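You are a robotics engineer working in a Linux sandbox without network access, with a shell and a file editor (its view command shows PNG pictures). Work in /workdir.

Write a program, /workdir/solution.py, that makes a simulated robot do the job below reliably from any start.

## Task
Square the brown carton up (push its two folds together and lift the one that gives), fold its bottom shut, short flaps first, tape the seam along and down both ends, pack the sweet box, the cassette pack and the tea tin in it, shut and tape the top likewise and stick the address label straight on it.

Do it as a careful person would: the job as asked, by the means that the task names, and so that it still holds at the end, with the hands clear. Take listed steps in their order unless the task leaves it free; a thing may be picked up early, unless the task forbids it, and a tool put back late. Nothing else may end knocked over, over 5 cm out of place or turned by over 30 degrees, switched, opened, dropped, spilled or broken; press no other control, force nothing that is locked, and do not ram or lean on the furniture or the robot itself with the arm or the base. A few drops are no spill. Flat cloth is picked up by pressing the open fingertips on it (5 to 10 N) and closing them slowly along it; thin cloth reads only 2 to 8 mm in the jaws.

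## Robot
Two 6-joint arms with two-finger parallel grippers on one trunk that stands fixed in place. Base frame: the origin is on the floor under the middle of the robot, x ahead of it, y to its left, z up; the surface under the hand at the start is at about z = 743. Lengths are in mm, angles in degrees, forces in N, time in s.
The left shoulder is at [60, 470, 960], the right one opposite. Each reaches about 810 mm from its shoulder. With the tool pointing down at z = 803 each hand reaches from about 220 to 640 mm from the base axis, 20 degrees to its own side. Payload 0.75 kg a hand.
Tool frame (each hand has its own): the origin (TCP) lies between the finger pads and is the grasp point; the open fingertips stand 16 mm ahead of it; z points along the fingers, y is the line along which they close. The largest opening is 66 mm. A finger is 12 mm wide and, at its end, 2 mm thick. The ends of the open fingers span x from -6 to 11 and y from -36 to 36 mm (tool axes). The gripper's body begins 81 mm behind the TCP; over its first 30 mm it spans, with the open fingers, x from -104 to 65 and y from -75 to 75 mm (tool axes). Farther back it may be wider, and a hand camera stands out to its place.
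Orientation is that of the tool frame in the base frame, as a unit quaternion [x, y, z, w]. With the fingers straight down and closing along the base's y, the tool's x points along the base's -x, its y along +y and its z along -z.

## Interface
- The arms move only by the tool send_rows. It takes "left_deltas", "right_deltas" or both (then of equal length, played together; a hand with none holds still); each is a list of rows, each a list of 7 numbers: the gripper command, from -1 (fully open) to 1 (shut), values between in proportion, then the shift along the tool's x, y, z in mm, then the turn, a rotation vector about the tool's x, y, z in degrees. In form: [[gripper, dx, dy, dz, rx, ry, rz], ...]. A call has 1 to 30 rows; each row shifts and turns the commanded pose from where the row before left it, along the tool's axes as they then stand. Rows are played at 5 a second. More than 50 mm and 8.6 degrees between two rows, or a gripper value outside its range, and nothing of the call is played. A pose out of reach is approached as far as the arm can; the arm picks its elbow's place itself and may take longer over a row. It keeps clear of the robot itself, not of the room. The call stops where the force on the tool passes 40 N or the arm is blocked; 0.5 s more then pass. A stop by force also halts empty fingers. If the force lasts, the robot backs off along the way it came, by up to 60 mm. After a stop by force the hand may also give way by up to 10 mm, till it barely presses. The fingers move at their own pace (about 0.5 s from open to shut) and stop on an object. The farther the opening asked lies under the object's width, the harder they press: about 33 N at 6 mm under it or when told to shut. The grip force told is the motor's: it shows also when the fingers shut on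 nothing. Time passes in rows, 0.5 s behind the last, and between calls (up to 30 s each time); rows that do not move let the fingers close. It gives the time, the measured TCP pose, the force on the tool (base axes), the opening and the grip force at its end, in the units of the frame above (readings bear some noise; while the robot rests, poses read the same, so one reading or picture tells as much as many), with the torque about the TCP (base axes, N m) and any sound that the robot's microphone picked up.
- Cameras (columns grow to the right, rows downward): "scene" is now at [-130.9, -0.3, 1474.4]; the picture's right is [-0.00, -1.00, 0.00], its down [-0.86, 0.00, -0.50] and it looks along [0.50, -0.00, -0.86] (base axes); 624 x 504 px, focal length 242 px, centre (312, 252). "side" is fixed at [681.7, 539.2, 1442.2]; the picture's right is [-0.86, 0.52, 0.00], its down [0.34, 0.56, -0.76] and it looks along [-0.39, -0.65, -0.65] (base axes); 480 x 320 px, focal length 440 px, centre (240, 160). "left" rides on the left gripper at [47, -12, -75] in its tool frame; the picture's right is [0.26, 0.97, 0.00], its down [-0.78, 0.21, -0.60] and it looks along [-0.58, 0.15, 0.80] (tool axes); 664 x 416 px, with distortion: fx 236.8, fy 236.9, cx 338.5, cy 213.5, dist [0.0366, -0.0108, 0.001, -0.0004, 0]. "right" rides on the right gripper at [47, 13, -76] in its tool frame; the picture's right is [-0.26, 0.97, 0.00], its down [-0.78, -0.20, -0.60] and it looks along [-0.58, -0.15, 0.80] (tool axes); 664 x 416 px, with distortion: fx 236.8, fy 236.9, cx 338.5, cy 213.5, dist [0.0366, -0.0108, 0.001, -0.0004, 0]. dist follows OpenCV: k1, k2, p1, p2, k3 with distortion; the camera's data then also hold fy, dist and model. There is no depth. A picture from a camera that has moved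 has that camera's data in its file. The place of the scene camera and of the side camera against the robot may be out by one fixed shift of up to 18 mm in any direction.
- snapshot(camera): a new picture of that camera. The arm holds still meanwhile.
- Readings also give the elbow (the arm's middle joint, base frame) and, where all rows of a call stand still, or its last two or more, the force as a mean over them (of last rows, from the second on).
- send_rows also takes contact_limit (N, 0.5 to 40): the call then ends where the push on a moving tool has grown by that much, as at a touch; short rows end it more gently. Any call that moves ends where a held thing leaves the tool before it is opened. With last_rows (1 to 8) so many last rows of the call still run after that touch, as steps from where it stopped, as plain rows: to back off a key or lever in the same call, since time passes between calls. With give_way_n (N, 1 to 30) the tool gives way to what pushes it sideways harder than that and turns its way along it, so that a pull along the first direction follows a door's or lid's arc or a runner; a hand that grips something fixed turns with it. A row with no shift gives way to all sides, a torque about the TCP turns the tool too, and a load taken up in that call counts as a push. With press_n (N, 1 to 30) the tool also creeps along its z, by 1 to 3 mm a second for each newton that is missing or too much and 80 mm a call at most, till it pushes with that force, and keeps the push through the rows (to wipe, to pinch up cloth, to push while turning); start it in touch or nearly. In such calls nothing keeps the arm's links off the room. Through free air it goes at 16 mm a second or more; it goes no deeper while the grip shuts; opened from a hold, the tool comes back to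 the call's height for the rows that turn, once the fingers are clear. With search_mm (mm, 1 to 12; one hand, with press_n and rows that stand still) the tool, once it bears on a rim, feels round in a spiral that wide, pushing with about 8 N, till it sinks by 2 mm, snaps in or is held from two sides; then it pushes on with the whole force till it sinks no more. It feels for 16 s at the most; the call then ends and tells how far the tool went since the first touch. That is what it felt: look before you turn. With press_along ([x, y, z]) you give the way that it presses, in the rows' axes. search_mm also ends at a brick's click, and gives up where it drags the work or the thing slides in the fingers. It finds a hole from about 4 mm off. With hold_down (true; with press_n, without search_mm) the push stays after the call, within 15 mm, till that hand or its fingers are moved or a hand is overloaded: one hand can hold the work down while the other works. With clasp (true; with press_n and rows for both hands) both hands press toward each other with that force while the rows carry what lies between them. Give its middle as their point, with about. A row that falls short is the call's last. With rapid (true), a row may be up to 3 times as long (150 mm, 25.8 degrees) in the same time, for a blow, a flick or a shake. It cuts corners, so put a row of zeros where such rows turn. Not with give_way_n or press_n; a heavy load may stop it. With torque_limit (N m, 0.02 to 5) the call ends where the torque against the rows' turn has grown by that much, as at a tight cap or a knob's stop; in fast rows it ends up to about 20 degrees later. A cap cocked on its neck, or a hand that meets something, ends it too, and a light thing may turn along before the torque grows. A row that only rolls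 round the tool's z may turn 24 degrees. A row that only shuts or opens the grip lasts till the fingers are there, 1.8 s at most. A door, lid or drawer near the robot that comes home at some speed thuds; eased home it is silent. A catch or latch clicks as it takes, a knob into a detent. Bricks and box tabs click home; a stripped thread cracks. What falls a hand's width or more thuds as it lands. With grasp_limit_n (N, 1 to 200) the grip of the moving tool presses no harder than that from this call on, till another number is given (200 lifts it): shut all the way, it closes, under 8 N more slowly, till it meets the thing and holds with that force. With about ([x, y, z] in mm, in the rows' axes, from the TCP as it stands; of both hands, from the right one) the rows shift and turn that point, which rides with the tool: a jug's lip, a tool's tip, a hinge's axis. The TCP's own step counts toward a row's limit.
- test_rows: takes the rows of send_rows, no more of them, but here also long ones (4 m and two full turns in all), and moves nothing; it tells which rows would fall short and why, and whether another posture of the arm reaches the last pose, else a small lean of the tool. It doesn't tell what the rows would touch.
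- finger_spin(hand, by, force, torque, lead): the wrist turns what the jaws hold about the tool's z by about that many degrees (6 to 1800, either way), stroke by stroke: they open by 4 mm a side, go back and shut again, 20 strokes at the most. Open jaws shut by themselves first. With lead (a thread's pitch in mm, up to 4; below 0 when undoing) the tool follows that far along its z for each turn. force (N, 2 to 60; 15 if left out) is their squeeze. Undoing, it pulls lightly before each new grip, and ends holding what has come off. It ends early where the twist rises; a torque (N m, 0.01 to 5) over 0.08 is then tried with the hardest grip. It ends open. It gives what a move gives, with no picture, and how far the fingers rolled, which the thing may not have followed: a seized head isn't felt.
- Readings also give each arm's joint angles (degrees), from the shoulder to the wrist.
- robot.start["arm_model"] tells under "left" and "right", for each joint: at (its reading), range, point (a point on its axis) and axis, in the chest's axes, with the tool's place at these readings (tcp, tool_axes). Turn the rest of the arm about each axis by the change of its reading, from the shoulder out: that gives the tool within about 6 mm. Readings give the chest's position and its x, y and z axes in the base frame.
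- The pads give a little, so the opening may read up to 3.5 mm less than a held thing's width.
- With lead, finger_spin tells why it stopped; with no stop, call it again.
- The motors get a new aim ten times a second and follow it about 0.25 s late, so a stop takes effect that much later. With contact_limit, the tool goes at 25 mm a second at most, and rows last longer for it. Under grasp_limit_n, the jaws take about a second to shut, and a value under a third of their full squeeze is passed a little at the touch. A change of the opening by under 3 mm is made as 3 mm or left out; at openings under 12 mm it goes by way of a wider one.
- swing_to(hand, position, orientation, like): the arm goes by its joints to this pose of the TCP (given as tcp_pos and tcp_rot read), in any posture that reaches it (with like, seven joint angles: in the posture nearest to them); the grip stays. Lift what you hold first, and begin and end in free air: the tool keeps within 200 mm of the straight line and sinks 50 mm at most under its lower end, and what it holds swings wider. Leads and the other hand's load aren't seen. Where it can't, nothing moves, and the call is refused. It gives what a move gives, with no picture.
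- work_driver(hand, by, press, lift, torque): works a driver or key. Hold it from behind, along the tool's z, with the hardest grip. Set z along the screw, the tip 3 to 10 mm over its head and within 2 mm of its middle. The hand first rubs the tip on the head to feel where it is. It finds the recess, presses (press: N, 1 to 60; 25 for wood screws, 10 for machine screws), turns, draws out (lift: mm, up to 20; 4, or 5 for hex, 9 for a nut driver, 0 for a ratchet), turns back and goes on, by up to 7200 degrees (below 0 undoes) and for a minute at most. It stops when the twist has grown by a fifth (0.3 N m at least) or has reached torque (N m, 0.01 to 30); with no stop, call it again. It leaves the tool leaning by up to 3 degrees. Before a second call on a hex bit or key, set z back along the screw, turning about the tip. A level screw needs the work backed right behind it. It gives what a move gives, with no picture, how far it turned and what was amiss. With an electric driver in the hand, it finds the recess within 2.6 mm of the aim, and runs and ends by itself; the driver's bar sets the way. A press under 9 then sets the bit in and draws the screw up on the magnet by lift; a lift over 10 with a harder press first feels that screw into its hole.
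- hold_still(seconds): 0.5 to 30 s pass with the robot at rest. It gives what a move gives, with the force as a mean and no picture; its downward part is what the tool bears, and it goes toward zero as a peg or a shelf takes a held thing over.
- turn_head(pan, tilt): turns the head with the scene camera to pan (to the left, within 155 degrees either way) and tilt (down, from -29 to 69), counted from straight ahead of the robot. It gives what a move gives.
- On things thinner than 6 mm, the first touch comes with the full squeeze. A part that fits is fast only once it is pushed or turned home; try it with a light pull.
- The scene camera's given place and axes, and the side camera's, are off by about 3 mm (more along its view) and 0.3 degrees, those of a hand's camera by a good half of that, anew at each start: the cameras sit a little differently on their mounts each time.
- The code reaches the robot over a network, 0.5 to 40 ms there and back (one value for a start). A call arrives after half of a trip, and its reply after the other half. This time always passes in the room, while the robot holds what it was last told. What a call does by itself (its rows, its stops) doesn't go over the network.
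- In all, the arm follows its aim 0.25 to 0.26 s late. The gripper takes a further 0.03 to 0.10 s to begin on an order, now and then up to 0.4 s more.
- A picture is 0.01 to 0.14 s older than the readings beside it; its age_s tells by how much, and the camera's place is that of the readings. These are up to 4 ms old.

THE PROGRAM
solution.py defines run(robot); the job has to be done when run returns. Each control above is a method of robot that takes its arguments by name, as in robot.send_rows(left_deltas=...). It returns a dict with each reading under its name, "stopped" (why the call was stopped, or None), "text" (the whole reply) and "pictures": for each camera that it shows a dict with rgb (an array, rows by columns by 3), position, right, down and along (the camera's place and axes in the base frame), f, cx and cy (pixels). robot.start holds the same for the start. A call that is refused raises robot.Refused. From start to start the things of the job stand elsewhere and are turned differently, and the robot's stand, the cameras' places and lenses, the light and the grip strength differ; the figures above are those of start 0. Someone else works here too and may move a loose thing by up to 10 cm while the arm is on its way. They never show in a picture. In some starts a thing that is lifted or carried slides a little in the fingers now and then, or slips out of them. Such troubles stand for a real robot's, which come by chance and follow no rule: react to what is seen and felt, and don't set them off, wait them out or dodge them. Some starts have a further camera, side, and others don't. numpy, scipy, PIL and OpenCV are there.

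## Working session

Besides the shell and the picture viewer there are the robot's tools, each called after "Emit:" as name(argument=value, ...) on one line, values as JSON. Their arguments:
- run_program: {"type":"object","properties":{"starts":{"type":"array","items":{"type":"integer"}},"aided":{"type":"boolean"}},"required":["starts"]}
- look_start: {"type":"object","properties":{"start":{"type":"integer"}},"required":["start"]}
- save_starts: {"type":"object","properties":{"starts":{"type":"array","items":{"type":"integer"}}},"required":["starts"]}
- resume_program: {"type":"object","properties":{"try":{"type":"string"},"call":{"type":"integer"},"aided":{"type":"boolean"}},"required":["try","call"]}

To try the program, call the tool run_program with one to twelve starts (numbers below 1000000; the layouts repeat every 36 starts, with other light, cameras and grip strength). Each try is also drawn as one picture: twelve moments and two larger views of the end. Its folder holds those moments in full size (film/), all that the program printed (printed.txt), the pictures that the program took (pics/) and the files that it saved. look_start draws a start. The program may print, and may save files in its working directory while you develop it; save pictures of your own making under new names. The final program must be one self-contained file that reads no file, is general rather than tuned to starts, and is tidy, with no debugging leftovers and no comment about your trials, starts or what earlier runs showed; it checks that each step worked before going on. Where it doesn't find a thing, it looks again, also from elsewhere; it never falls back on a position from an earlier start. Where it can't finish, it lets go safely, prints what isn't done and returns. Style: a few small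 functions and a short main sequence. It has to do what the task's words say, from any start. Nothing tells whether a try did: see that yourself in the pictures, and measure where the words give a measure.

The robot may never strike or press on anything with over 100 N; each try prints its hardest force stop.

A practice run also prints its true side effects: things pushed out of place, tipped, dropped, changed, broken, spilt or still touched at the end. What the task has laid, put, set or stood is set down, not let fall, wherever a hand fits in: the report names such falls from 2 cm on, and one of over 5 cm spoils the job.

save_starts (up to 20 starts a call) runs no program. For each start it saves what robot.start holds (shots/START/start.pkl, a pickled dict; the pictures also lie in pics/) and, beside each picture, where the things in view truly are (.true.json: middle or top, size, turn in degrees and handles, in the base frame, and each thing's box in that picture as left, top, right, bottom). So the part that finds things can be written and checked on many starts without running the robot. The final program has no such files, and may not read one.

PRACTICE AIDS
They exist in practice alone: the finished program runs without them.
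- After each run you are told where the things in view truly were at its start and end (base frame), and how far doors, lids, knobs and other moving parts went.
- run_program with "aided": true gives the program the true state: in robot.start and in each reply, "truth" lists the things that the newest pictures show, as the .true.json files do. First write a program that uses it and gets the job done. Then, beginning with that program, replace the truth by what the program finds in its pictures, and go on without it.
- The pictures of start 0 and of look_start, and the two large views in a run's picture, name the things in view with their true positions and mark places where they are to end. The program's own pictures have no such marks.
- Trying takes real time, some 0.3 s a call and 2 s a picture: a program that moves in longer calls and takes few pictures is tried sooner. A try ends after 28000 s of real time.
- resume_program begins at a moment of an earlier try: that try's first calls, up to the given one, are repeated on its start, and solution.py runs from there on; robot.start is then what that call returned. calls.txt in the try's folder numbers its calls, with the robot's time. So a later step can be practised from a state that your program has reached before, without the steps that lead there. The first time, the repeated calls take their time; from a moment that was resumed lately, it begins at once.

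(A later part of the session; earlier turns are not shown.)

```bash
cd /workdir && cat src/p4_arms.py
```

```text
# ---------------------------------------------------------------- moving the arms

LAG = np.array([0.1, 0.95, 0.42, 0.2, 0.22, 0.2])    # how far each joint trails its command by friction
GIVE = np.array([0.39, 0.36, 0.2, 0.9, 0.25, 2.5])   # how far each gives way per N m
MARGIN = 25                                          # kept round the arms on free ways

# A pose of the tool, the force with which one of its points is to push, and the jaws' opening.
Aim = namedtuple("Aim", "T force point width", defaults=(ZERO, ZERO, None))
# What a hand holds, the tool's pose on it, its weight and, in the tool frame, balls that fill it, its middle and its top.
Load = namedtuple("Load", "name grip weight balls middle top")
NO_LOAD = Load(None, None, 0, np.zeros((0, 4)), ZERO, ZERO)


def load_of(name, grip):
    weight, body = (5, GUN_BALLS) if name == "tape gun" else (1, balls(3, *(CORNERS + UP) * GOODS[name] / 2 + UP * 12 * (CORNERS < 0)))
    return Load(name, grip, weight, np.column_stack([apply(inv(grip), body[:, :3]), body[:, 3]]), apply(inv(grip), (20, 0, 29)), grip[2, :3])


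class Arm:
    """An arm: where it is meant to be, and what its soft joints have to be told for that."""

    def __init__(self, hand, state, reading):
        self.hand, self.state, self.bias, self.lag, self.load = hand, state, np.zeros(6), LAG.copy(), NO_LOAD
        self.width = reading[hand + "_width"]
        self.read(reading)
        self.meant, self.sent, self.sent_pose, self.way, self.force = self.joints, self.joints, self.told, np.zeros(6), ZERO

    def read(self, reading):
        self.joints = np.delete(np.array(reading[self.hand + "_joint angles"], float), 2)
        self.opening = reading[self.hand + "_width"]
        self.told = pose(reading[self.hand + "_tcp_pos"], Rotation.from_quat(reading[self.hand + "_tcp_rot"]).as_matrix())

    @property
    def q(self):
        return self.meant + self.state[self.hand]

    @property
    def aim(self):
        return forward(self.hand, self.q)

    @property
    def tool(self):
        """Where the tool truly is."""
        return forward(self.hand, self.joints + self.state[self.hand])

    def posture(self, T):
        """The posture for a pose that is nearest to the present one."""
        options = [self.q + wrap(inverse(self.hand, T[None], bend)[0] - self.q) for bend in (1, -1)]
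        return min(options, key=lambda q: norm(q - self.q) - 20 * min(leeway(q), 0))

    def balls(self, postures, width=None):
        return arm_balls(self.hand, postures, self.opening if width is None else width, self.load.balls)

    def command(self, q, force=ZERO, point=ZERO):
        """The joint command that takes the arm on to this posture, pushing with this force."""
        self.way = np.clip(self.way + (q - self.q) * 10, -1, 1)
        self.meant, self.force = q - self.state[self.hand], force
        torque = joint_torques(self.hand, q, force, point)
        torque += joint_torques(self.hand, q, UP * self.load.weight, self.load.middle)
        return np.clip(self.meant + self.lag * self.way + self.bias + GIVE * torque, LOWEST - 4, HIGHEST + 4)

    def line(self, aim, count):
        """Commands and openings for a straight way in so many steps."""
        postures = inverse(self.hand, between(self.aim, aim.T, shares(count)), np.sign(self.q[4]))
        if leeway(postures) < -8 or np.abs(postures[0] - self.q).max() > 170:
            raise Failed(f"the {self.hand} arm does not reach")
        forces = self.force + np.outer(shares(count), aim.force - self.force)
        widths = np.linspace(self.width, self.width if aim.width is None else aim.width, count + 1)[1:]
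        self.width = widths[-1]
        return [(self.command(q, force, aim.point), width) for q, force, width in zip(postures, forces, widths)]

    def row(self, sent, width):
        step = inv(self.sent_pose) @ forward(self.hand, sent)
        self.sent, self.sent_pose = sent, forward(self.hand, sent)
        return [float(v) for v in (np.clip(1 - width / 33, -1, 1), *step[:3, 3], *rotvec(step))]


def rows_needed(hand, a, b):
    return max(steps(forward(hand, a), forward(hand, b), 40, 6.5), int(np.abs(b - a).max() / 12) + 1)


def glide(a, b, count):
    """Postures from one to another. Rows cannot roll the forearm while the wrist is nearly straight, so it waits there."""
    postures = np.linspace(a, b, count + 1)[1:]
    free = np.cumsum(np.clip(np.abs(postures[:, 4]) - 10, 0.2, 20))
    return postures + np.outer((b - a)[3] * (free / free[-1] - shares(count)), (0, 0, 0, 1, 0, -1))


def leeway(postures):
    """How near the joints come to their ends."""
    return min((postures - LOWEST).min(), (HIGHEST - postures).min())


def dense(poses, length, angle):
    return np.concatenate([[poses[0]], *[between(A, B, shares(steps(A, B, length, angle))) for A, B in zip(poses, poses[1:])]])


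class Arms:
    """Both arms, with straight moves and free ways round what obstacles() lists."""

    def __init__(self, robot, state, obstacles):
        self.robot, self.state, self.obstacles, self.heard = robot, state, obstacles, ""
        self.arm = {hand: Arm(hand, state, robot.start) for hand in SIDE}

    def __getitem__(self, hand):
        return self.arm[hand]

    def call(self, control, **arguments):
        """Gives why the call was stopped, where that does no harm."""
        try:
            reading = getattr(self.robot, control)(**arguments)
        except self.robot.Refused as refusal:
            raise Failed(str(refusal)) from None
        self.heard += " ".join(line for line in reading["text"].split("\n") if "heard" in line)
        trouble = reading["stopped"] or next((key for key in reading if "out of reach" in key), None)
        for arm in self.arm.values():
            arm.read(reading)
            if trouble and arm.hand + "_deltas" in arguments:
                arm.sent, arm.sent_pose = arm.joints, arm.told
        if trouble and not any(f"({hand} hand): the held thing left" in trouble and not self[hand].load.name for hand in SIDE):
            raise Failed(trouble)
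        return trouble

    def play(self, commands, **options):
        """Send the hands' lists of joint commands and openings as rows."""
        moments, last = [], {hand: self[hand].sent for hand in commands}
        for moment in zip(*commands.values()):
            moment = dict(zip(commands, moment))
            count = max(rows_needed(hand, last[hand], sent) for hand, (sent, _) in moment.items())
            moments += [{hand: (last[hand] + share * (sent - last[hand]), width) for hand, (sent, width) in moment.items()}
                        for share in shares(count)]
            last = {hand: sent for hand, (sent, _) in moment.items()}
        for i in range(0, len(moments), 30):
            rows = {hand + "_deltas": [self[hand].row(*m[hand]) for m in moments[i:i + 30]] for hand in commands}
            stop = self.call("send_rows", **rows, **options)
            if stop:
                done = i + int(re.search(r"\d+", stop)[0])
                return self.play({hand: [m[hand] for m in moments[max(done - 1, 1):]] for hand in commands})

    def move(self, step=30, **paths):
        """Move one hand or both in straight lines, by so many millimetres a row."""
        commands = {hand: [] for hand in paths}
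        for moment in zip(*paths.values()):
            count = max(steps(self[hand].aim, aim.T, step, 2 + step / 6) for hand, aim in zip(paths, moment))
            for hand, aim in zip(paths, moment):
                commands[hand] += self[hand].line(aim, count)
        self.play(commands)

    def follow(self, paths, **legs):
        """Run these legs of the hands' paths, each by so many millimetres a row. The leg "near" ends in free air."""
        for leg, step in legs.items():
            moves = {hand: path[leg] for hand, path in paths.items() if leg in path}
            self.move(step, **moves)
            if leg == "near":
                self.learn(*moves)

    def grip(self, hand, width, **options):
        self[hand].width = width
        self.play({hand: [(self[hand].sent, width)] * 2}, **options)
        return self[hand].opening

    def ease(self, hand):
        """Stop pushing, and let go of what is pinched."""
        arm = self[hand]
        if not arm.load.name and arm.width > 10:
            arm.width = max(arm.width, 50)
        self.play({hand: [(arm.command(arm.joints + self.state[hand]), arm.width)]})

    def wait(self, seconds):
        self.call("hold_still", seconds=seconds)

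    def learn(self, *hands):
        """In free air: make up from now on for what the joints fall short by."""
        for hand in hands:
            arm = self[hand]
            short = np.clip(arm.meant - arm.joints, -1.5, 1.5)
            arm.bias, arm.lag = arm.bias + 0.6 * short, arm.lag + 0.25 * short * arm.way

    def room(self, hand, postures, parts):
        """For each posture and ball of an arm, the distance to the parts and to the other arm."""
        other = self[OTHER[hand]]
        (middles, radii), (places, sizes) = self[hand].balls(postures), other.balls([other.q])
        room = np.minimum(distance(middles, parts), (norm(middles[:, :, None] - places[0]) - sizes).min(2))
        return room - radii, middles

    def rate(self, hand, path, parts, load=NO_LOAD):
        """How well an arm can follow a path (below 0: not at all), and its postures on the way."""
        aims = [aim for leg in path.values() for aim in leg]
        ratings, poses = [], dense([aim.T for aim in aims], 40, 15)
        for bend in (1, -1):
            postures = inverse(hand, poses, bend)
            rating = min(leeway(postures), 12)
            if rating > -6:
                swing = np.abs(np.diff(postures[:, 3], prepend=postures[0, 3])).max()
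                middles, radii = arm_balls(hand, postures, max(aim.width or 0 for aim in aims), load.balls)
                height = (middles[..., 2] - radii)[:, :BODY_BALLS].min() - self.state["table"][3]
                rating = min(rating, (distance(middles, parts) - radii - 5).min() / 2, height, (90 - swing) / 5)
            ratings.append((rating - np.abs(postures[:, 3]).max() / 100, postures))
        return max(ratings, key=first)

    def choose(self, hand, paths, parts, load=NO_LOAD):
        """The best of some paths, earlier ones being liked better: its rating, the postures on it and the path."""
        return best_of((*self.rate(hand, path, parts, load), path) for path in paths)

    def route(self, hand, goal, but):
        """Postures through which an arm gets to the goal without touching anything."""
        arm, parts, random = self[hand], self.obstacles(*but), np.random.default_rng(0)
        end_room, end_places = self.room(hand, np.array([arm.q, goal]), parts)

        def clear(a, b, margin):
            if abs(b[3] - a[3]) > 20 + 7 * max(abs(a[4]) - 12, abs(b[4]) - 12, 0):
                return False
            postures = glide(a, b, int(np.abs((b - a) * [1, 1, 1, 0.5, 0.6, 0.4]).max() / 2.5) + 1)
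            room, places = self.room(hand, postures, parts)
            needed = np.where(norm(places[:, None] - end_places) < 130, end_room - 4, margin).min(1)
            tops = forward(hand, postures)[:, 2, :3] @ arm.load.top
            return (room >= np.minimum(needed, margin)).all() and tops.min() > -0.25

        if clear(arm.q, goal, MARGIN):
            return [goal]
        for margin in (MARGIN, MARGIN / 3):
            shifts = [UP * 70, UP * 150, UP * 250, *random.normal((-40, 0, 130), 90, (8, 3))]
            outs, ins = ([end, *[q for q in (shifted(hand, end, s) for s in shifts) if clear(end, q, margin)]]
                         for end in (arm.q, goal))
            ways = [[a, b] for a in outs for b in ins]
            for _ in range(150):
                a, b = random.choice(outs), random.choice(ins)
                ways.append([a, np.clip(random.normal((a + b) / 2 - [0, 20, 0, 0, 0, 0], 25), LOWEST, HIGHEST), b])
            for way in sorted(ways, key=lambda way: norm(np.diff([arm.q, *way, goal], axis=0)).sum()):
                if all(clear(a, b, margin) for a, b in zip(way, way[1:])):
                    return [*way, goal]
        raise Failed(f"the {hand} arm finds no free way")

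    def swing(self, hand, goals, step=40):
        """Move an arm by its joints."""
        arm, commands = self[hand], []
        for a, b in zip([arm.q, *goals], goals):
            commands += [(arm.command(q), arm.width) for q in glide(a, b, int(np.abs((b - a) * [10, 10, 8, 4, 6, 4]).max() / step) + 1)]
        self.play({hand: commands})

    def travel(self, hand, goal, width=None, but=()):
        """Take an arm to a posture by a free way."""
        arm = self[hand]
        if width is not None and width < arm.width:
            self.grip(hand, width)
        self.swing(hand, self.route(hand, goal, but), 25 if arm.load.weight else 40)
        self.learn(hand)
        if width is not None and width > arm.width:
            self.grip(hand, width)
```

```bash
cd /workdir && cat src/p6_ways.py src/p7_plan.py
```

```text
# ---------------------------------------------------------------- the hands' paths
# A path is a dict of legs, each a list of aims. These functions give the paths that a hand may take for one step.
# B is the carton's pose, with x along its seam and z up; F is the place on the table under it.

TIP, PAD = np.array([9.0, 0, 16]), np.array([2.0, 0, 16])       # the fingers' end: its edge under the camera, its middle


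def raised(T, height):
    return pose(UP * height) @ T


def pointing(azimuth, lean):
    """The fingers point down, but by so much toward the azimuth, with the hand's camera beneath."""
    return rot(UP * azimuth) @ rot(Y * (180 - lean))


def touch(B, place, R, force=ZERO, width=None, point=TIP):
    return Aim(B @ pose(place - R @ point, R), B[:3, :3] @ force, point, width)


def drag_paths(start, goal, hand, alone=False):
    """Draw the flat carton over the table under the fingertips. One hand alone leads it; it takes both to turn it."""
    way = apply(inv(start), goal[:3, 3])
    spot = X * 50 + way / norm(way / (80, 45, 1) + 1e-6) if alone else X * (-90 if hand == "left" else 95)
    for lean, azimuth in itertools.product((10, 14), (0, 30, -30) if hand == "left" else (180, 140, 90, 270)):
        def aim(F, height, push=0):
            return touch(F, spot + UP * height, pointing(azimuth, lean), -UP * push, 0, PAD)

        yield {"near": [aim(start, 55), aim(start, 22)], "touch": [aim(start, 9), aim(start, 7, 7)],
               "carry": [aim(goal, 7, 7)], "leave": [aim(goal, 12), aim(goal, 55)]}


def unturned(start, goal):
    """Where the flat carton is drawn to before it is turned."""
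    return pose(apply(goal, X * 30) - apply(start, X * 30)) @ start


def square_paths(F, hand, squeeze):
    """Push the folds together and lift the right one in an arc; then draw it far past square, as the card springs back."""
    for sway, way in itertools.product((0, 12), (1, -1)):
        def aim(u, height, tilt, force=ZERO):
            R = rot(X * sway) @ axes((SIDE[hand] * sin(tilt), 0, -cos(tilt)), -way * Y)
            width, point = (0, (2, -2 * way, 16)) if hand == "left" else (66, (2, -33 * way, 12))
            return touch(F, (u, 0, height), R, force, width, np.array(point, float))

        def arc(angle):
            fold = np.array([LENGTH + WIDTH * cos(angle), 0, WIDTH * sin(angle)])
            force = np.interp(angle, (8, 25, 50), (squeeze + 4, 13, 6)) * unit(fold)
            if hand == "left":
                return aim(-107, 1, np.interp(angle, (10, 95), (23, 49)), force * X - 2 * UP)
            return aim(fold[0] - 108, fold[2], 18.5 - angle / 10, -force)

        def over(angle, push, above=0):
            return aim(112 + WIDTH * cos(angle), 16 + WIDTH * sin(angle) + above, -5, -(UP + X / 4) * push)

        if hand == "left":
            path = {"near": [aim(-123, 60, 23), aim(-123, 14, 23)], "touch": [aim(-123, 1, 23), aim(-110, 1, 23, -2 * UP), *[aim(-105, 1, 23, X * squeeze - 2 * UP)] * 3],
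                    "pop": [aim(-105, 1, tilt, X * squeeze - 2 * UP) for tilt in (23, 23, 20, 18, 20, 23, 26, 29, 26, 23)]}
            rest = {"leave": [aim(-112, 3, 46), aim(-150, 45, 46), aim(-215, 105, 46)]}
        else:
            path = {"near": [aim(278, 60, 17), aim(274, 17, 17)], "touch": [aim(270, 8, 17), aim(260, 7.5, 17), *[aim(261, 7.5, 17, -X * squeeze)] * 3],
                    "pop": [aim(261, 21, 17, -X * squeeze)] * 10}
            rest = {"press": [aim(125, 163, -2, -8 * UP - 2 * X)], "over": [*[over(a, 8) for a in (90, 100, 110, 120)], over(120, 5, -31)],
                    "back": [over(120, 0, -20), over(118, 0, 60)]}
        yield {**path, "start": [arc(15), arc(25), arc(36)], "lift": [arc(50), arc(65), arc(85)], **rest}


def clasp(poses, side, spot, width, squeeze, attitude):
    """Press on an end wall of the carton through a list of its poses; attitude(B) is the hand's, in the carton's axes."""
    def aim(B, gap, force=0):
        return touch(B, (-side * (END + gap), *spot), attitude(B), side * X * force, width, PAD)

    start, end = poses[0], poses[-1]
    return {"touch": [aim(start, 22), aim(start, 8), aim(start, 0), aim(start, 0, squeeze)],
            "carry": [aim(B, 0, squeeze) for B in [*dense(poses, 25, 7), end]], "leave": [aim(end, 0), aim(end, 6), aim(end, 22)]}


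def roll_paths(B, F, angle, hand):
    """Lift the carton, roll it about its seam and set it down at F. The open fingertips only grip when nearly square on it."""
    flip = angle == -180
    lifted, end = raised(B, F[2, 3] + 185 - B[2, 3]), raised(F, 185) @ turn(X * 180 * flip)
    poses = [B, lifted, lifted @ turn(X * angle / 2), end, raised(end, (LID if flip else STAND) - 185)]
    for roll in (0, -15, 15, -30, 30):
        R = rot(X * (angle + roll)) @ axes(SIDE[hand] * X, -UP)
        yield clasp(poses, SIDE[hand], (0, -22), 66, 11, lambda B: R @ rot(Y * -10 * (B[2, :3] @ R[:, 0])))


def slide_paths(poses, hand):
    """Slide the standing carton between the backs of the shut fingers."""
    side = SIDE[hand]
    for sway, way in itertools.product((0, -20, 20, -40, 45), (1, -1)):
        R = rot(X * sway) @ axes((side * sin(32), 0, -cos(32)), -way * Y)
        yield clasp(poses, side, (-52, 20), 0, 4, lambda B: R)


def flap_point(u, side, angle, radius, off):
    """A point by a long flap that is folded inward by the angle, so far off its middle plane to the outside."""
    return u, side * (HINGE[1] - radius * sin(angle) + off * cos(angle)), 53 + radius * cos(angle) + off * sin(angle)


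def flare_paths(B, hand, _):
    """Fold a long flap outward."""
    side = SIDE[hand]
    legs = {"fold": [(0, 115, -22), (0, 55, -22), *[(-angle, 52, -4) for angle in range(0, 115, 19)]], "leave": [(-60, 52, -25), (-10, 115, -25)]}
    for lean, azimuth in itertools.product((30, 42), (0, -25, 25)):
        R = pointing(90 - 90 * side + azimuth, lean)
        yield {leg: [touch(B, flap_point(-8 * side, side, *point), R, width=0) for point in arc] for leg, arc in legs.items()}


SHORT_ARC = [(-35, 60), (-5, 55), (20, 42), (35, 22), (38, -2)]     # inward and upward from a short flap's hinge


def tuck_paths(B, hand, _):
    """Fold a short flap of the empty carton right in and pinch it to its wall, so that it stays down."""
    side = SIDE[hand]
    legs = {"fold": [*[(*point, 66) for point in (*SHORT_ARC, (33, -15), (26, -27))], (22, -27, 50), (18, -27, 35), (14, -27, 16)],
            "leave": [(18, -27, 35), (26, -27, 66), (33, -15, 66), (38, 0, 66), (10, 105, 66)]}
    for tilt in (10, 20, 0, 25):
        R = rot(-Y * side * tilt) @ pointing(90, 25)
        yield {leg: [touch(B, (side * (inward - HINGE[0]), 45, 49 + up), R, width=width, point=16 * UP - Y * side * width / 2)
                     for inward, up, width in points] for leg, points in legs.items()}


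def shut_paths(B, hand, flaps):
    """Both hands fold the short flaps. The left one straddles the far long flap and pinches it over them for the right one to press."""
    for lean, azimuth in itertools.product((45, 55, 35), (0, 15, -15)) if hand == "left" else ():
        def aim(inward, up, tilt, width=66, back=0):
            R = rot(X * tilt) @ pointing(azimuth, lean)
            place = np.array([inward - HINGE[0], 33 - flaps[FAR] / 4, 49 + up]) - R[:, 2] * back
            return touch(B, place, R, width=width, point=TIP - Y * (width / 2 + 1))

        pinch, out = [aim(*SHORT_ARC[-1], 50, width) for width in (66, 55, 44, 33, 22, 22, 22, 22)], [aim(38, 3, 50, 36, 80)] * 3
        yield {"fold": [*[aim(*point, 0.8 * flaps[FAR]) for point in SHORT_ARC], *pinch, aim(38, 3, 50, 36), *out], "leave": out}
    for lean, azimuth in itertools.product((35, 45, 28), (160, 135, 180)) if hand == "right" else ():
        def aim(*place, push=0):
            return touch(B, place, pointing(azimuth, lean), -UP * push, 0)

        short, over = [aim(HINGE[0] - inward, -15, 49 + up) for inward, up in SHORT_ARC], [aim(75, -15, 115), aim(50, 38, 115), *[aim(50, 38, 75)] * 3]
        yield {"fold": [*short, *short[-1:] * 5, *over, aim(50, 38, LID), aim(50, 38, LID, push=14)],
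               "leave": [aim(50, 38, LID + up) for up in (10, 50, 85)]}


def fold_paths(B, hand, flaps):
    """Both hands fold the long flaps, pushing against each other. A hand whose flap is far ahead backs the carton's wall instead."""
    angle = flaps[FAR if hand == "left" else NEAR]
    legs = {"fold": [(angle, 53, 32, 0), *[(a, 53, 3, 0) for a in np.linspace(angle, 50, 5)], (70, 53, 3, 6), (88, 53, 2, 12)],
            "leave": [(75, 53, 5, 0), (45, 53, 12, 0), (35, 53, 75, 0)]}
    if angle > flaps[LONG].min() + 30:
        legs = {"fold": [(0, -12, 32, 0), *[(0, -12, 2, 0)] * 7], "leave": [(0, up, 32, 0) for up in (-12, 60)]}
    for azimuth, lean in itertools.product((-40, -25, -55) if hand == "left" else (115, 135, 90), (60, 50)):
        yield {leg: [touch(B, flap_point(0, SIDE[hand], *point), pointing(azimuth, np.interp(point[0], (20, 70), (lean, 45))), -UP * push, 0)
                     for *point, push in arc] for leg, arc in legs.items()}


def hold_path(B):
    """The left hand comes down with a finger on either long flap. Once the tape holds them, it moves beside the seam."""
    legs = {"hold": [(-62, 20, 80, 0, 66, 0), (-62, 18, 38, 0, 66, 0), (-62, 2, 20, 0, 66, 2), (-62, 0, 3, 0, 66, 6),
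                     (-60, 0, 3, -50, 66, 6), (-60, 0, 0, -50, 66, 14)],
            "aside": [(-60, 0, 9, -50, 66, 0), (-45, 58, 8, -55, 0, 0), (-45, 58, 0, -55, 0, 0), (-45, 58, 0, -55, 0, 18)]}
    return {leg: [touch(B, (u, v, LID + up), pointing(azimuth, 50), -UP * push, width) for u, v, up, azimuth, width, push in points]
            for leg, points in legs.items()}


def shove_paths(G, goal):
    """Slide the tape gun over the table by its handle."""
    for lean, azimuth in itertools.product((0, 15, -15, 30, -30), (0, 180)):
        aims = [touch(T, (-52, -17.5, 12), pointing(azimuth, lean), point=PAD) for T in (raised(G, 65), G, goal, raised(goal, 65))]
        yield {"touch": [aim._replace(width=56) for aim in aims[:2]], "carry": aims[2:3], "leave": aims[3:]}


GUN_GRIP = pose((-56, -17.5, 24), axes((cos(50), 0, -sin(50)), UP))
GUN_HELD = pose((-60, -19, 24), axes((cos(39), 0, -sin(39)), UP))
CANT = 15       # the roller leans on its free end, which keeps the gun's side plate off the carton


def rolling(B, grip, u, down, face, slant, twist=0, push=0, v=0):
    """The roller bears on the carton so far along and below its top; face is -90 on the first end, 0 on top, 90 on the last.

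    The gun slants by so much from the upright, and the hand is turned on by twist, as the gun yields in its grip."""
    normal, travel = np.array([-sin(face), 0, cos(face)]), np.array([-cos(face), 0, -sin(face)])
    R = rot(-travel * CANT) @ axes(-Y, (sin(slant), 0, -cos(slant))) @ rot(X * twist / 2)
    T = B @ pose((u, v, LID - down) + 17.5 * normal, R) @ pose(-ROLLER) @ turn(-UP * twist, grip[:3, 3]) @ grip
    return Aim(T, B[:3, :3] @ (0.35 * travel - normal) * push, apply(inv(grip), ROLLER))


TAPING = {"near": [(END + 25, 20, -90, 12), (END + 22, 62, -90, 12)],
          "up": [(END + 2, 62, -90, 12), (END, 48, -90, 12, 8, 4), (END, 0, -90, 20, 8, 4), (END, 0, -45, 22, 6, 3),
                 (END - 10, 0, 0, 22, 4, 3), (80, 0, 0, 14, 2, 5, 3), (55, 0, 0, 3, 0, 8, 4), (30, 0, 0, 3, 0, 8, 4)],
          "along": [(-95, 0, 0, 3, 0, 8, 4), (-END - 4, 0, 0, 10, 0, 5, 4), (-END - 10, -5, 45, 30, -2, 0, 6), (-END - 12, 16, 90, 66, -3, 0, 8)],
          "down": [(-END, 14, 90, 66, -7, 6, 8), (-END + 5, 46, 90, 66, -7, 6, 12)],
          "cut": [(-END, 52, 90, 42, -6, 3, 12), (-END - 25, 52, 90, 46, -3, 0, 8), (-END - 30, -40, 90, 30)]}


def tape_path(B, grip):
    return {leg: [rolling(B, grip, *point) for point in points] for leg, points in TAPING.items()}


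# Where each of the goods is to stand in the carton (x, y, turn) and how far the hand leans that puts it there.
PACKING = {"sweet box": (-25, 21, 8, 0), "cassette pack": (-30, -30, 8, 0), "tea tin": (72, -22, 0, 28)}


def goods_grip(name, azimuth, lean, depth=13):
    return pose(UP * (GOODS[name][2] - depth), pointing(azimuth, lean)) @ pose(X * -2)


def jaws_for(name):
    return min(GOODS[name][1] + 22, 66) if name in GOODS else 56


def pick_paths(name, T, grip):
    alike = range(0, 360, {"tea tin": 30, "tape gun": 360}.get(name, 180))
    return ({"at": [Aim(T @ turn(UP * angle) @ grip, width=jaws_for(name))]} for angle in alike)


def packing_grips(name):
    """A low thing is held by the very fingertips, to keep the gripper's body over the carton's rim."""
    lean, depth = PACKING[name][3], min(GOODS[name][2] - 32, 13)
    return [goods_grip(name, 0, lean, depth), goods_grip(name, 180, -1.3 * lean, depth)]


def pack_path(B, name, grip):
    """Into the middle of the carton's mouth, sideways and down onto its floor."""
    x, y, turned, _ = PACKING[name]
    places = [(0.6 * x, -25, 105), (0.7 * x, 0.6 * y, 45), (x, y, 25), (x, y, -35), (x, y, -47)]
    aims = [Aim(B @ pose(place, rot(UP * turned)) @ grip) for place in places]
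    return {"lower": aims, "leave": aims[::-1]}


def label_aim(L, R, y, height, width):
    """The jaws lie over and under the near end of the label, whose middle is at L."""
    return touch(L, (0, y, height), R, width=width, point=PAD - 9 * UP)


def label_grips():
    for azimuth, way in itertools.product((0, 25, -25, 50, -50, 75, -75), (1, -1)):
        yield rot(X * -29) @ rot(UP * azimuth) @ axes(Y, way * X)


def peel_path(feeder, R):
    L = feeder @ pose((0, -38.5, 75))
    return {"near": [label_aim(L, R, -80, 8, 26), label_aim(L, R, -68, 8, 26)], "touch": [label_aim(L, R, -35, 8, 26)],
            "lift": [label_aim(L, R, -35, 34, 0), label_aim(L, R, -43, 80, 0)]}


def lay_path(L, R):
    return {"lay": [label_aim(L, R, *place, 0) for place in ((-22, 80), (-22, 46), (-30, 29), (-34, 16), (-35, 10))],
            "leave": [label_aim(L, R, *place, 14) for place in ((-35, 15), (-35, 15), (-35, 15), (-68, 15), (-100, 45))]}


def smooth_paths(L):
    """Press the label's far end down, and all of it once the other hand has let go."""
    dabs = [(x, y, *dab) for y in (-30, 0, 30) for x in (-16, 16) for dab in ((8, 0), (0, 0), (0, 7), (0, 7), (8, 0))]
    legs = {"press": [(0, 25, 50, 0), (0, 25, 8, 0), (0, 25, 0, 0), (0, 25, 0, 7), (0, 25, 0, 7)], "dab": [(0, 25, 8, 0), *dabs, (16, 30, 50, 0)]}
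    for lean, azimuth in itertools.product((25, 35, 45), (-90, -115, -65, -140, -40, -165, -15)):
        yield {leg: [touch(L, place, pointing(azimuth, lean), -UP * push, 0) for *place, push in points] for leg, points in legs.items()}
# ---------------------------------------------------------------- where to work


def lattice(low, high):
    return np.array(list(itertools.product(*(np.linspace(a, b, int((b - a) / 45) + 2) for a, b in zip(low, high)))))


# The room that the carton takes up when flat, while it is squared and rolled, when it stands, and with its flaps spread.
FLAT_ROOM = lattice((-112, -129, 0), (262, 129, 8))
SQUARING_ROOM = np.vstack([lattice((-112, -129, 0), (200, 129, 160)), lattice((200, -129, 0), (255, 129, 50)),
                           lattice((-220, -129, 80), (-150, 129, 120)), lattice((-END, -151, 120), (END, 151, 260))])
STANDING_ROOM = lattice((-END, -FLANK, 0), (END, FLANK, 260))
SPREAD_ROOM = lattice((-END, -155, 75), (END, 155, 150))
SHELF = [(50, -80), (50, 75), (-50, 0)]      # the goods wait on the robot's plate, where both arms reach
SHELVED = block(pose(UP * PLATE_TOP), (-125, -105, 0), (110, 100, 70))
ASIDE = ("table", "carton", *GOODS)


def places_near(place, x, y, turns):
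    """Places round the given one, the nearest first."""
    shifts = [shift + UP * turned for shift in grid(x, y, 25) for turned in turns]
    return [place[:3] + shift for shift in sorted(shifts, key=lambda shift: norm(shift * (1, 1, 4)))]


def best_place(places, ratings):
    """The place whose worst rating is best, and that rating. Early places need not be as good as late ones."""
    best = -20, places[0]
    for i, place in enumerate(places):
        needed, worst = best[0] + 0.5, 99
        for rating in ratings(place):
            worst = min(worst, rating)
            if worst < needed:
                break
        else:
            best = worst, place
        if best[0] > (1.5 if i == 0 else 6 - i / 60):
            break
    return best


class Plan:
    """Where the tape gun is to lie, where the carton is squared and rolled, and where it is packed and taped."""

    def __init__(self, cell):
        self.cell, self.home, plans = cell, cell.state["tape gun"].copy(), []
        for reach in (0, 60, 150):
            rating, gun = best_place(places_near(self.home[:3] - Y * reach, 250, 25 if reach else 150, range(-30, 46, 15)), self.gun_ratings)
            cell.state["tape gun"] = np.array([*gun, 0])
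            squaring, self.square = best_place(places_near(np.array([380, -130, -90]), 150, 150, (0, -8, 8)), self.square_ratings)
            taping, tape = best_place(places_near(np.array([410, -110, -40]), 125, 175, range(-20, 31, 10)), self.tape_ratings)
            plans.append((min(rating, squaring, taping), gun, self.square, tape))
            self.log = getattr(self, "log", []) + [(rating, gun, squaring, self.square, taping, tape)]
            if plans[-1][0] > 1.5:
                break
        cell.state["tape gun"] = self.home.copy()
        _, self.gun, self.square, self.tape = max(plans, key=first)

    def rate(self, hand, paths, but=ASIDE, load=NO_LOAD):
        return self.cell.arms.choose(hand, paths, [SHELVED, *self.cell.obstacles(*but)], load)[0]

    def clearance(self, room, poses, overhang, but=ASIDE):
        """Rates how freely something gets through these poses on the table."""
        points = apply(dense(poses, 40, 10), room)
        parts = [part for part in self.cell.obstacles(*but) if part is not PLATE or room is not FLAT_ROOM]
        beyond = distance(points[:, room[:, 2] == 0] - UP * 12, self.cell.parts("table")).max(1)
        gaps = np.minimum(distance(points, parts).min(1) - 8, overhang - beyond) / 2
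        return gaps[-1] if gaps.min() > gaps[0] - 1 else gaps.min()

    def gun_ratings(self, place):
        home, G, but = self.cell.spot(self.home), self.cell.spot(place), ("table", "tape gun", *GOODS)
        yield self.rate("right", [{"at": [Aim(G @ GUN_GRIP, width=56)]}], but)
        if norm(place - self.home[:3]) > 1:
            yield self.clearance(np.vstack([lattice((-153, -28, 0), (-20, -7, 43)), lattice((-20, -55, 0), (153, 55, 55))]), [home, G], 20, but)
            yield self.rate("right", shove_paths(home, G), but)

    def square_ratings(self, place):
        start, F = self.cell.spot(self.cell.state["carton"]), self.cell.spot(place)
        halfway = unturned(start, F)
        yield self.clearance(SQUARING_ROOM, [F], 60)
        yield self.clearance(FLAT_ROOM, [start, halfway, F], 70) + 4
        for hand in SIDE:
            yield self.rate(hand, tuck_paths(raised(F, STAND), hand, 0))
            yield self.rate(hand, roll_paths(raised(F, STAND), F, -180, hand))
            yield self.rate(hand, roll_paths(F @ pose((20, 0, FLANK), rot(X * 90)), F, -90, hand))
            yield self.rate(hand, square_paths(F, hand, 0))
            yield self.rate(hand, drag_paths(halfway, F, hand))
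        yield self.rate("right", drag_paths(start, halfway, "right", True))

    def tape_ratings(self, place):
        start, F = self.cell.spot(self.square), self.cell.spot(place)
        B, low = raised(F, STAND), raised(F, LID)
        yield self.clearance(STANDING_ROOM, [start, F], 25)
        yield self.clearance(np.vstack([STANDING_ROOM, SPREAD_ROOM]), [F], 25)
        for T in (B, low):
            yield self.rate("right", [tape_path(T, GUN_HELD)], (*ASIDE, "tape gun"), load_of("tape gun", GUN_HELD))
        for hand in SIDE:
            yield min(self.rate(hand, fold_paths(B, hand, np.zeros(4))), self.rate(hand, fold_paths(low, hand, np.array([-60, 90, 40, 90]))))
            yield min(self.rate(hand, shut_paths(low, hand, [-60] * 4)), self.rate(hand, flare_paths(low, hand, 0)))
            yield self.rate(hand, slide_paths([raised(start, LID), low], hand))
        yield min(self.rate("left", [hold_path(T)]) for T in (B, low))
        for name in GOODS:
            yield self.rate("right", (pack_path(low, name, grip) for grip in packing_grips(name)))
```

```bash
cd /workdir && cat src/p8_steps.py src/p9_main.py
```

```text
# ---------------------------------------------------------------- the steps of the job


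def moved(paths, shift):
    return {hand: {leg: [aim._replace(T=shift @ aim.T) for aim in aims] for leg, aims in path.items()} for hand, path in paths.items()}


def both(paths, hands=SIDE):
    """The same kind of path for either hand."""
    return {hand: lambda T, hand=hand: paths(T, hand) for hand in hands}


class Job:
    def __init__(self, robot):
        self.cell = Cell(robot)
        self.arms, self.state = self.cell.arms, self.cell.state

    def reach(self, hand, paths, but, above=0, alone=False):
        """Choose a path and take the hand to its start, or so high above it. If it works alone, the other one makes way."""
        rating, postures, path = self.arms.choose(hand, paths, self.cell.obstacles("table", *but), self.arms[hand].load)
        if rating < -6:
            raise Failed(f"the {hand} hand does not get at the {but[0]}")
        if alone and self.arms.room(hand, postures, [])[0].min() < MARGIN:
            self.park(OTHER[hand])
        self.arms.travel(hand, shifted(hand, postures[0], UP * above), next(iter(path.values()))[0].width)
        return path

    def approach(self, name, above=0, **ways):
        """Take the hands to a thing and look at it from there. Each way gives a hand's paths for a pose of the thing."""
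        for _ in range(3):
            before, paths = self.cell.frame(name), {}
            for hand, way in ways.items():
                paths[hand] = self.reach(hand, way(before), [name], above, not (paths or self.arms[OTHER[hand]].force.any()))
            self.cell.locate(name, *ways)
            if steps(before, self.cell.frame(name), 12, 5) == 1:
                return moved(paths, self.cell.frame(name) @ inv(before))
        raise Failed(f"the {name} is not where it was seen")

    def expect(self, name, place, length=15, angle=6):
        """Check that a thing has come to lie where it was taken."""
        self.state[name] = np.array((*place, 0)[:4], float)
        self.cell.locate(name, *SIDE)
        return steps(self.cell.spot(place), self.cell.spot(self.state[name]), length, angle) == 1

    def rise(self, hand, height=80, step=20):
        self.arms.swing(hand, [shifted(hand, self.arms[hand].q, UP * height * share) for share in (0.4, 1)], step)

    def sink(self, hand, T):
        posture = self.arms[hand].posture(T)
        self.arms.swing(hand, [shifted(hand, posture, UP * height) for height in (65, 30, 0)], 12)

    def park(self, *hands):
        for hand in hands:
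            self.arms.travel(hand, PARK)

    def feel(self, hand):
        """Check that a hand still holds its load, and look how."""
        arm = self.arms[hand]
        name, grip = arm.load[:2]
        if arm.opening < arm.width + 2:
            arm.load = NO_LOAD
            raise Failed(f"the {name} is not in the hand")
        arm.load = load_of(name, self.cell.locate_held(hand, name, grip))
        return arm.load.grip

    def pick(self, hand, name, grip):
        """Lift a thing. The tape gun is held loosely at first, so that its handle comes to lean on the gripper."""
        width = GOODS[name][1] if name in GOODS else 0
        path = self.approach(name, 70, **{hand: lambda T: pick_paths(name, T, grip)})[hand]
        self.sink(hand, path["at"][0].T)
        self.arms.grip(hand, max(width - 7, 0), grasp_limit_n=200 if name in GOODS else 12)
        self.arms[hand].load = load_of(name, grip if name in GOODS else GUN_HELD)
        self.rise(hand, 100, 15)
        self.arms.grip(hand, max(width - 7, 0), grasp_limit_n=200)
        return self.feel(hand)

    def put(self, hand, place):
        """Set down what a hand holds."""
        arm = self.arms[hand]
        name, grip = arm.load[:2]

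        def resting(grip):
            return self.cell.spot(place) @ (pose(grip[:3, 3], GUN_GRIP[:3, :3]) if name == "tape gun" else grip)

        self.reach(hand, [{"at": [Aim(resting(grip))]}], [name], 65)
        self.sink(hand, raised(resting(self.feel(hand)), -1))
        self.arms.grip(hand, jaws_for(name))
        arm.load, self.state[name] = NO_LOAD, np.array((*place, 0)[:4], float)
        self.rise(hand)
        self.cell.locate(name, hand)

    def shelving(self, name, spot):
        """The best way to take one of the goods to a spot on the plate: its rating, the hand, the grip and the place."""
        cell, arms = self.cell, self.arms

        def rated(lean, hand, azimuth):
            grip, parts = goods_grip(name, azimuth, lean), cell.obstacles("table", name)
            places = [(*spot, turned, PLATE_TOP - self.state["table"][3]) for turned in (0, 180, 30, -30, 150, 210)]
            putting, place = best_of((arms.rate(hand, {"at": [Aim(cell.spot(place) @ grip, width=66)]}, parts)[0], place) for place in places)
            return min(putting, arms.choose(hand, pick_paths(name, cell.frame(name), grip), parts)[0]), name, hand, grip, place

        return best_of(itertools.starmap(rated, itertools.product((0, 20, -20, 35, -35), SIDE, (0, 180))), 6)

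    def shelve(self, spot):
        """Move whichever of the goods is easiest to get at from the table to the plate."""
        waiting = [name for name in GOODS if self.state[name][3] < 20]
        if not any(norm(self.state[name][:2] - spot) < 40 for name in GOODS):
            _, name, hand, grip, place = max((self.shelving(name, spot) for name in waiting), key=first)
            self.park(*set(SIDE) - {hand})
            self.pick(hand, name, grip)
            self.put(hand, place)

    def shove_gun(self, place):
        self.cell.locate("tape gun", "right")
        if steps(self.cell.frame("tape gun"), self.cell.spot(place), 18, 9) > 1:
            paths = self.approach("tape gun", right=lambda G: shove_paths(G, self.cell.spot(place)))
            self.arms.follow(paths, touch=10)
            self.arms.grip("right", 0)
            self.arms.follow(paths, carry=12)
            self.arms.grip("right", 56)
            self.arms.follow(paths, leave=15)
            if not self.expect("tape gun", place, 18, 9):
                raise Failed("the tape gun is not in place")

    def drag(self, place):
        """Draw the flat carton to where it can be squared, and turn it there."""
        goal = self.cell.spot(place)
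        for _ in range(4):
            if steps(self.floor(), goal, 12, 4) == 1:
                return
            halfway = unturned(self.floor(), goal)
            hands, end = (["right"], halfway) if steps(self.floor(), halfway, 30, 1) > 1 else (SIDE, goal)
            paths = self.approach("carton", **both(lambda _, hand: drag_paths(self.floor(), end, hand, end is halfway), hands))
            self.arms.follow(paths, near=12, touch=6, carry=10, leave=15)
            self.expect("carton", (*end[:2, 3], heading(end[:3, 0])))

    def floor(self):
        return self.cell.spot(self.state["carton"])

    def square(self):
        arms, state = self.arms, self.state

        def span():
            return norm(np.subtract(*[apply(arms[hand].tool, paths[hand]["pop"][0].point) for hand in SIDE]))

        for squeeze in (20, 25, 30):
            paths = self.approach("carton", **both(lambda _, hand: square_paths(self.floor(), hand, squeeze)))
            arms.follow(paths, near=10, touch=6)
            flat = span()
            arms.follow(paths, pop=8, start=10)
            if span() < flat - 9:
                break
            arms.move(10, **{hand: [*path["start"][::-1], path["touch"][1], *path["near"][::-1]] for hand, path in paths.items()})
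        else:
            raise Failed("neither fold gives")
        arms.follow(paths, lift=12, press=4, leave=20, over=10)
        arms.wait(8)
        arms.follow(paths, back=10)
        state["square"][0] = 89
        state["carton"][:2] += 25 * self.floor()[:2, 0]
        self.cell.locate("carton", *SIDE)

    def roll(self, angle, place):
        """Stand the carton up by a quarter turn, or turn it over."""
        paths = self.approach("carton", **both(lambda B, hand: roll_paths(B, self.cell.spot(place), angle, hand)))
        self.arms.follow(paths, touch=12, carry=22, leave=12)
        self.cell.lying, self.cell.lower, self.state["flaps"] = False, 90 * (angle == -180), np.zeros(4)
        self.expect("carton", place)

    def slide(self, place):
        for _ in range(3):
            goal = self.cell.spot(place)
            paths = self.approach("carton", **both(lambda B, hand: slide_paths([B, goal @ inv(self.floor()) @ B], hand)))
            self.arms.follow(paths, touch=12, carry=20, leave=12)
            if self.expect("carton", place):
                return
        raise Failed("the carton does not follow the hands")

    def check_flaps(self, flaps, angles, share):
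        self.state["flaps"][flaps] = angles
        self.cell.locate("carton", *SIDE)
        if (self.state["flaps"][flaps] / angles).min() < share:
            raise Failed("the flaps do not stay folded")

    def fold(self, ways):
        """Both hands fold some flaps and hold them for the card to set."""
        paths = self.approach("carton", **both(lambda B, hand: ways(B, hand, self.state["flaps"])))
        self.arms.follow(paths, fold=10)
        self.arms.wait(3)
        return paths

    def bend(self, ways, flaps, angles):
        """Fold some flaps so that they come to rest at about these angles."""
        self.arms.follow(self.fold(ways), leave=15)
        self.check_flaps(flaps, angles, 0.6)

    def shut(self):
        """Fold the long flaps. The left hand takes both of them over and stays on the seam."""
        self.arms.move(15, left=self.fold(fold_paths)["left"]["leave"])
        self.state["flaps"][LONG] = 88, 45
        self.arms.follow(self.approach("carton", left=lambda B: [hold_path(B)]), hold=10)
        self.rise("right")
        self.check_flaps(LONG + SHORT, 88, 0.85)

    def tape(self):
        """Shut the long flaps, and run the gun up one end, along the seam and down the other end."""
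        arms, rest = self.arms, self.state["tape gun"].copy()
        self.shut()
        grip = self.pick("right", "tape gun", GUN_GRIP)
        self.approach("carton", right=lambda B: [tape_path(B, grip)])
        B = self.cell.frame("carton")
        arms.follow({"right": tape_path(B, self.feel("right")), "left": hold_path(B)}, near=10, up=5, aside=12, along=7, down=4, cut=8)
        self.put("right", rest)
        self.rise("left")

    def pack(self, name):
        arms = self.arms
        self.park("left")
        B, parts = self.cell.frame("carton"), self.cell.obstacles("table", "carton")
        grip = self.pick("right", name, best_of((arms.rate("right", pack_path(B, name, grip), parts)[0], grip) for grip in packing_grips(name))[1])
        self.approach("carton", right=lambda B: [pack_path(B, name, grip)])
        paths = {"right": pack_path(self.cell.frame("carton"), name, self.feel("right"))}
        arms.follow(paths, lower=12)
        arms.grip("right", GOODS[name][1] + 8)
        arms["right"].load = NO_LOAD
        del self.state[name]
        arms.follow(paths, leave=20)

    def label(self):
        """One hand peels the label and lays it on a long flap; the other one presses it on."""
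        arms, cell = self.arms, self.cell
        B = cell.frame("carton")
        parts = [*cell.obstacles("table", "carton"), block(B, (-END, -FLANK, -LID), (END, FLANK, LID - 16))]

        def rated(R, hands):
            peeling = arms.rate(hands[0], peel_path(cell.frame("feeder"), R), cell.obstacles("table", "feeder"))[0]
            places = [pose((0, 36 * side, LID), rot(UP * turned)) for side in (-1, 1) for turned in (-90, 90)]
            laying, L = max(((min(arms.rate(hands[0], lay_path(B @ L, R), parts)[0],
                                  arms.choose(hands[1], smooth_paths(B @ L), parts[:-1])[0]), L) for L in places), key=first)
            return min(peeling, laying), R, hands, L

        _, R, (hand, other), L = best_of(itertools.starmap(rated, itertools.product(label_grips(), itertools.permutations(SIDE))), 4)
        paths = self.approach("feeder", **{hand: lambda F: [peel_path(F, R)]})
        arms.follow(paths, near=6, touch=6)
        arms.grip(hand, 0)
        arms.follow(paths, lift=6)
        paths = self.approach("carton", **{hand: lambda B: [lay_path(B @ L, R)]})
        arms.follow(paths, lay=7)
        paths[other] = self.reach(other, smooth_paths(cell.frame("carton") @ L), ["carton"])
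        arms.follow(paths, press=8, leave=6, dab=8)

    def let_go(self):
        """Get the hands clear and put back what they hold, as far as that goes."""
        def put_back(hand):
            if self.arms[hand].load.name:
                self.put(hand, self.state[self.arms[hand].load.name])

        for action, hand in itertools.product((self.arms.ease, self.rise, put_back, self.park), SIDE):
            with contextlib.suppress(Failed):
                action(hand)
# ---------------------------------------------------------------- the job


def sequence(job):
    """The steps in their order: what each is for, and how it is done."""
    yield "finding the things", job.cell.survey
    plan = Plan(job.cell)
    for spot in SHELF:
        yield "making room", job.shelve, spot
    yield "making room", job.shove_gun, plan.gun
    yield "making room", job.drag, plan.square
    yield "squaring the carton", job.square
    yield "standing it up", job.roll, -90, plan.square
    yield "shutting its bottom", job.bend, tuck_paths, SHORT, 90
    yield "shutting its bottom", job.slide, plan.tape
    yield "taping its bottom", job.tape
    yield "turning it over", job.slide, plan.square
    yield "turning it over", job.roll, -180, plan.square
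    yield "packing it", job.slide, plan.tape
    yield "packing it", job.bend, flare_paths, LONG, -60
    for name in GOODS:
        yield f"packing the {name}", job.pack, name
    yield "shutting its top", job.bend, shut_paths, [*SHORT, FAR], (88, 88, 40)
    yield "taping its top", job.tape
    yield "putting the tape gun back", job.shove_gun, plan.home
    yield "labelling it", job.label
    yield "taking the hands away", job.park, *SIDE


def attempt(job, step, *arguments):
    """Try a step a few times, getting the hands clear after each failure. Gives what went wrong last, if it never worked."""
    for _ in range(4):
        try:
            return step(*arguments)
        except Failed as failure:
            trouble = str(failure)
            job.let_go()
    return trouble


def run(robot):
    job = Job(robot)
    for purpose, *step in sequence(job):
        trouble = attempt(job, *step)
        if trouble:
            print(f"Not done: {purpose}, and all that follows it ({trouble}).")
            return
```

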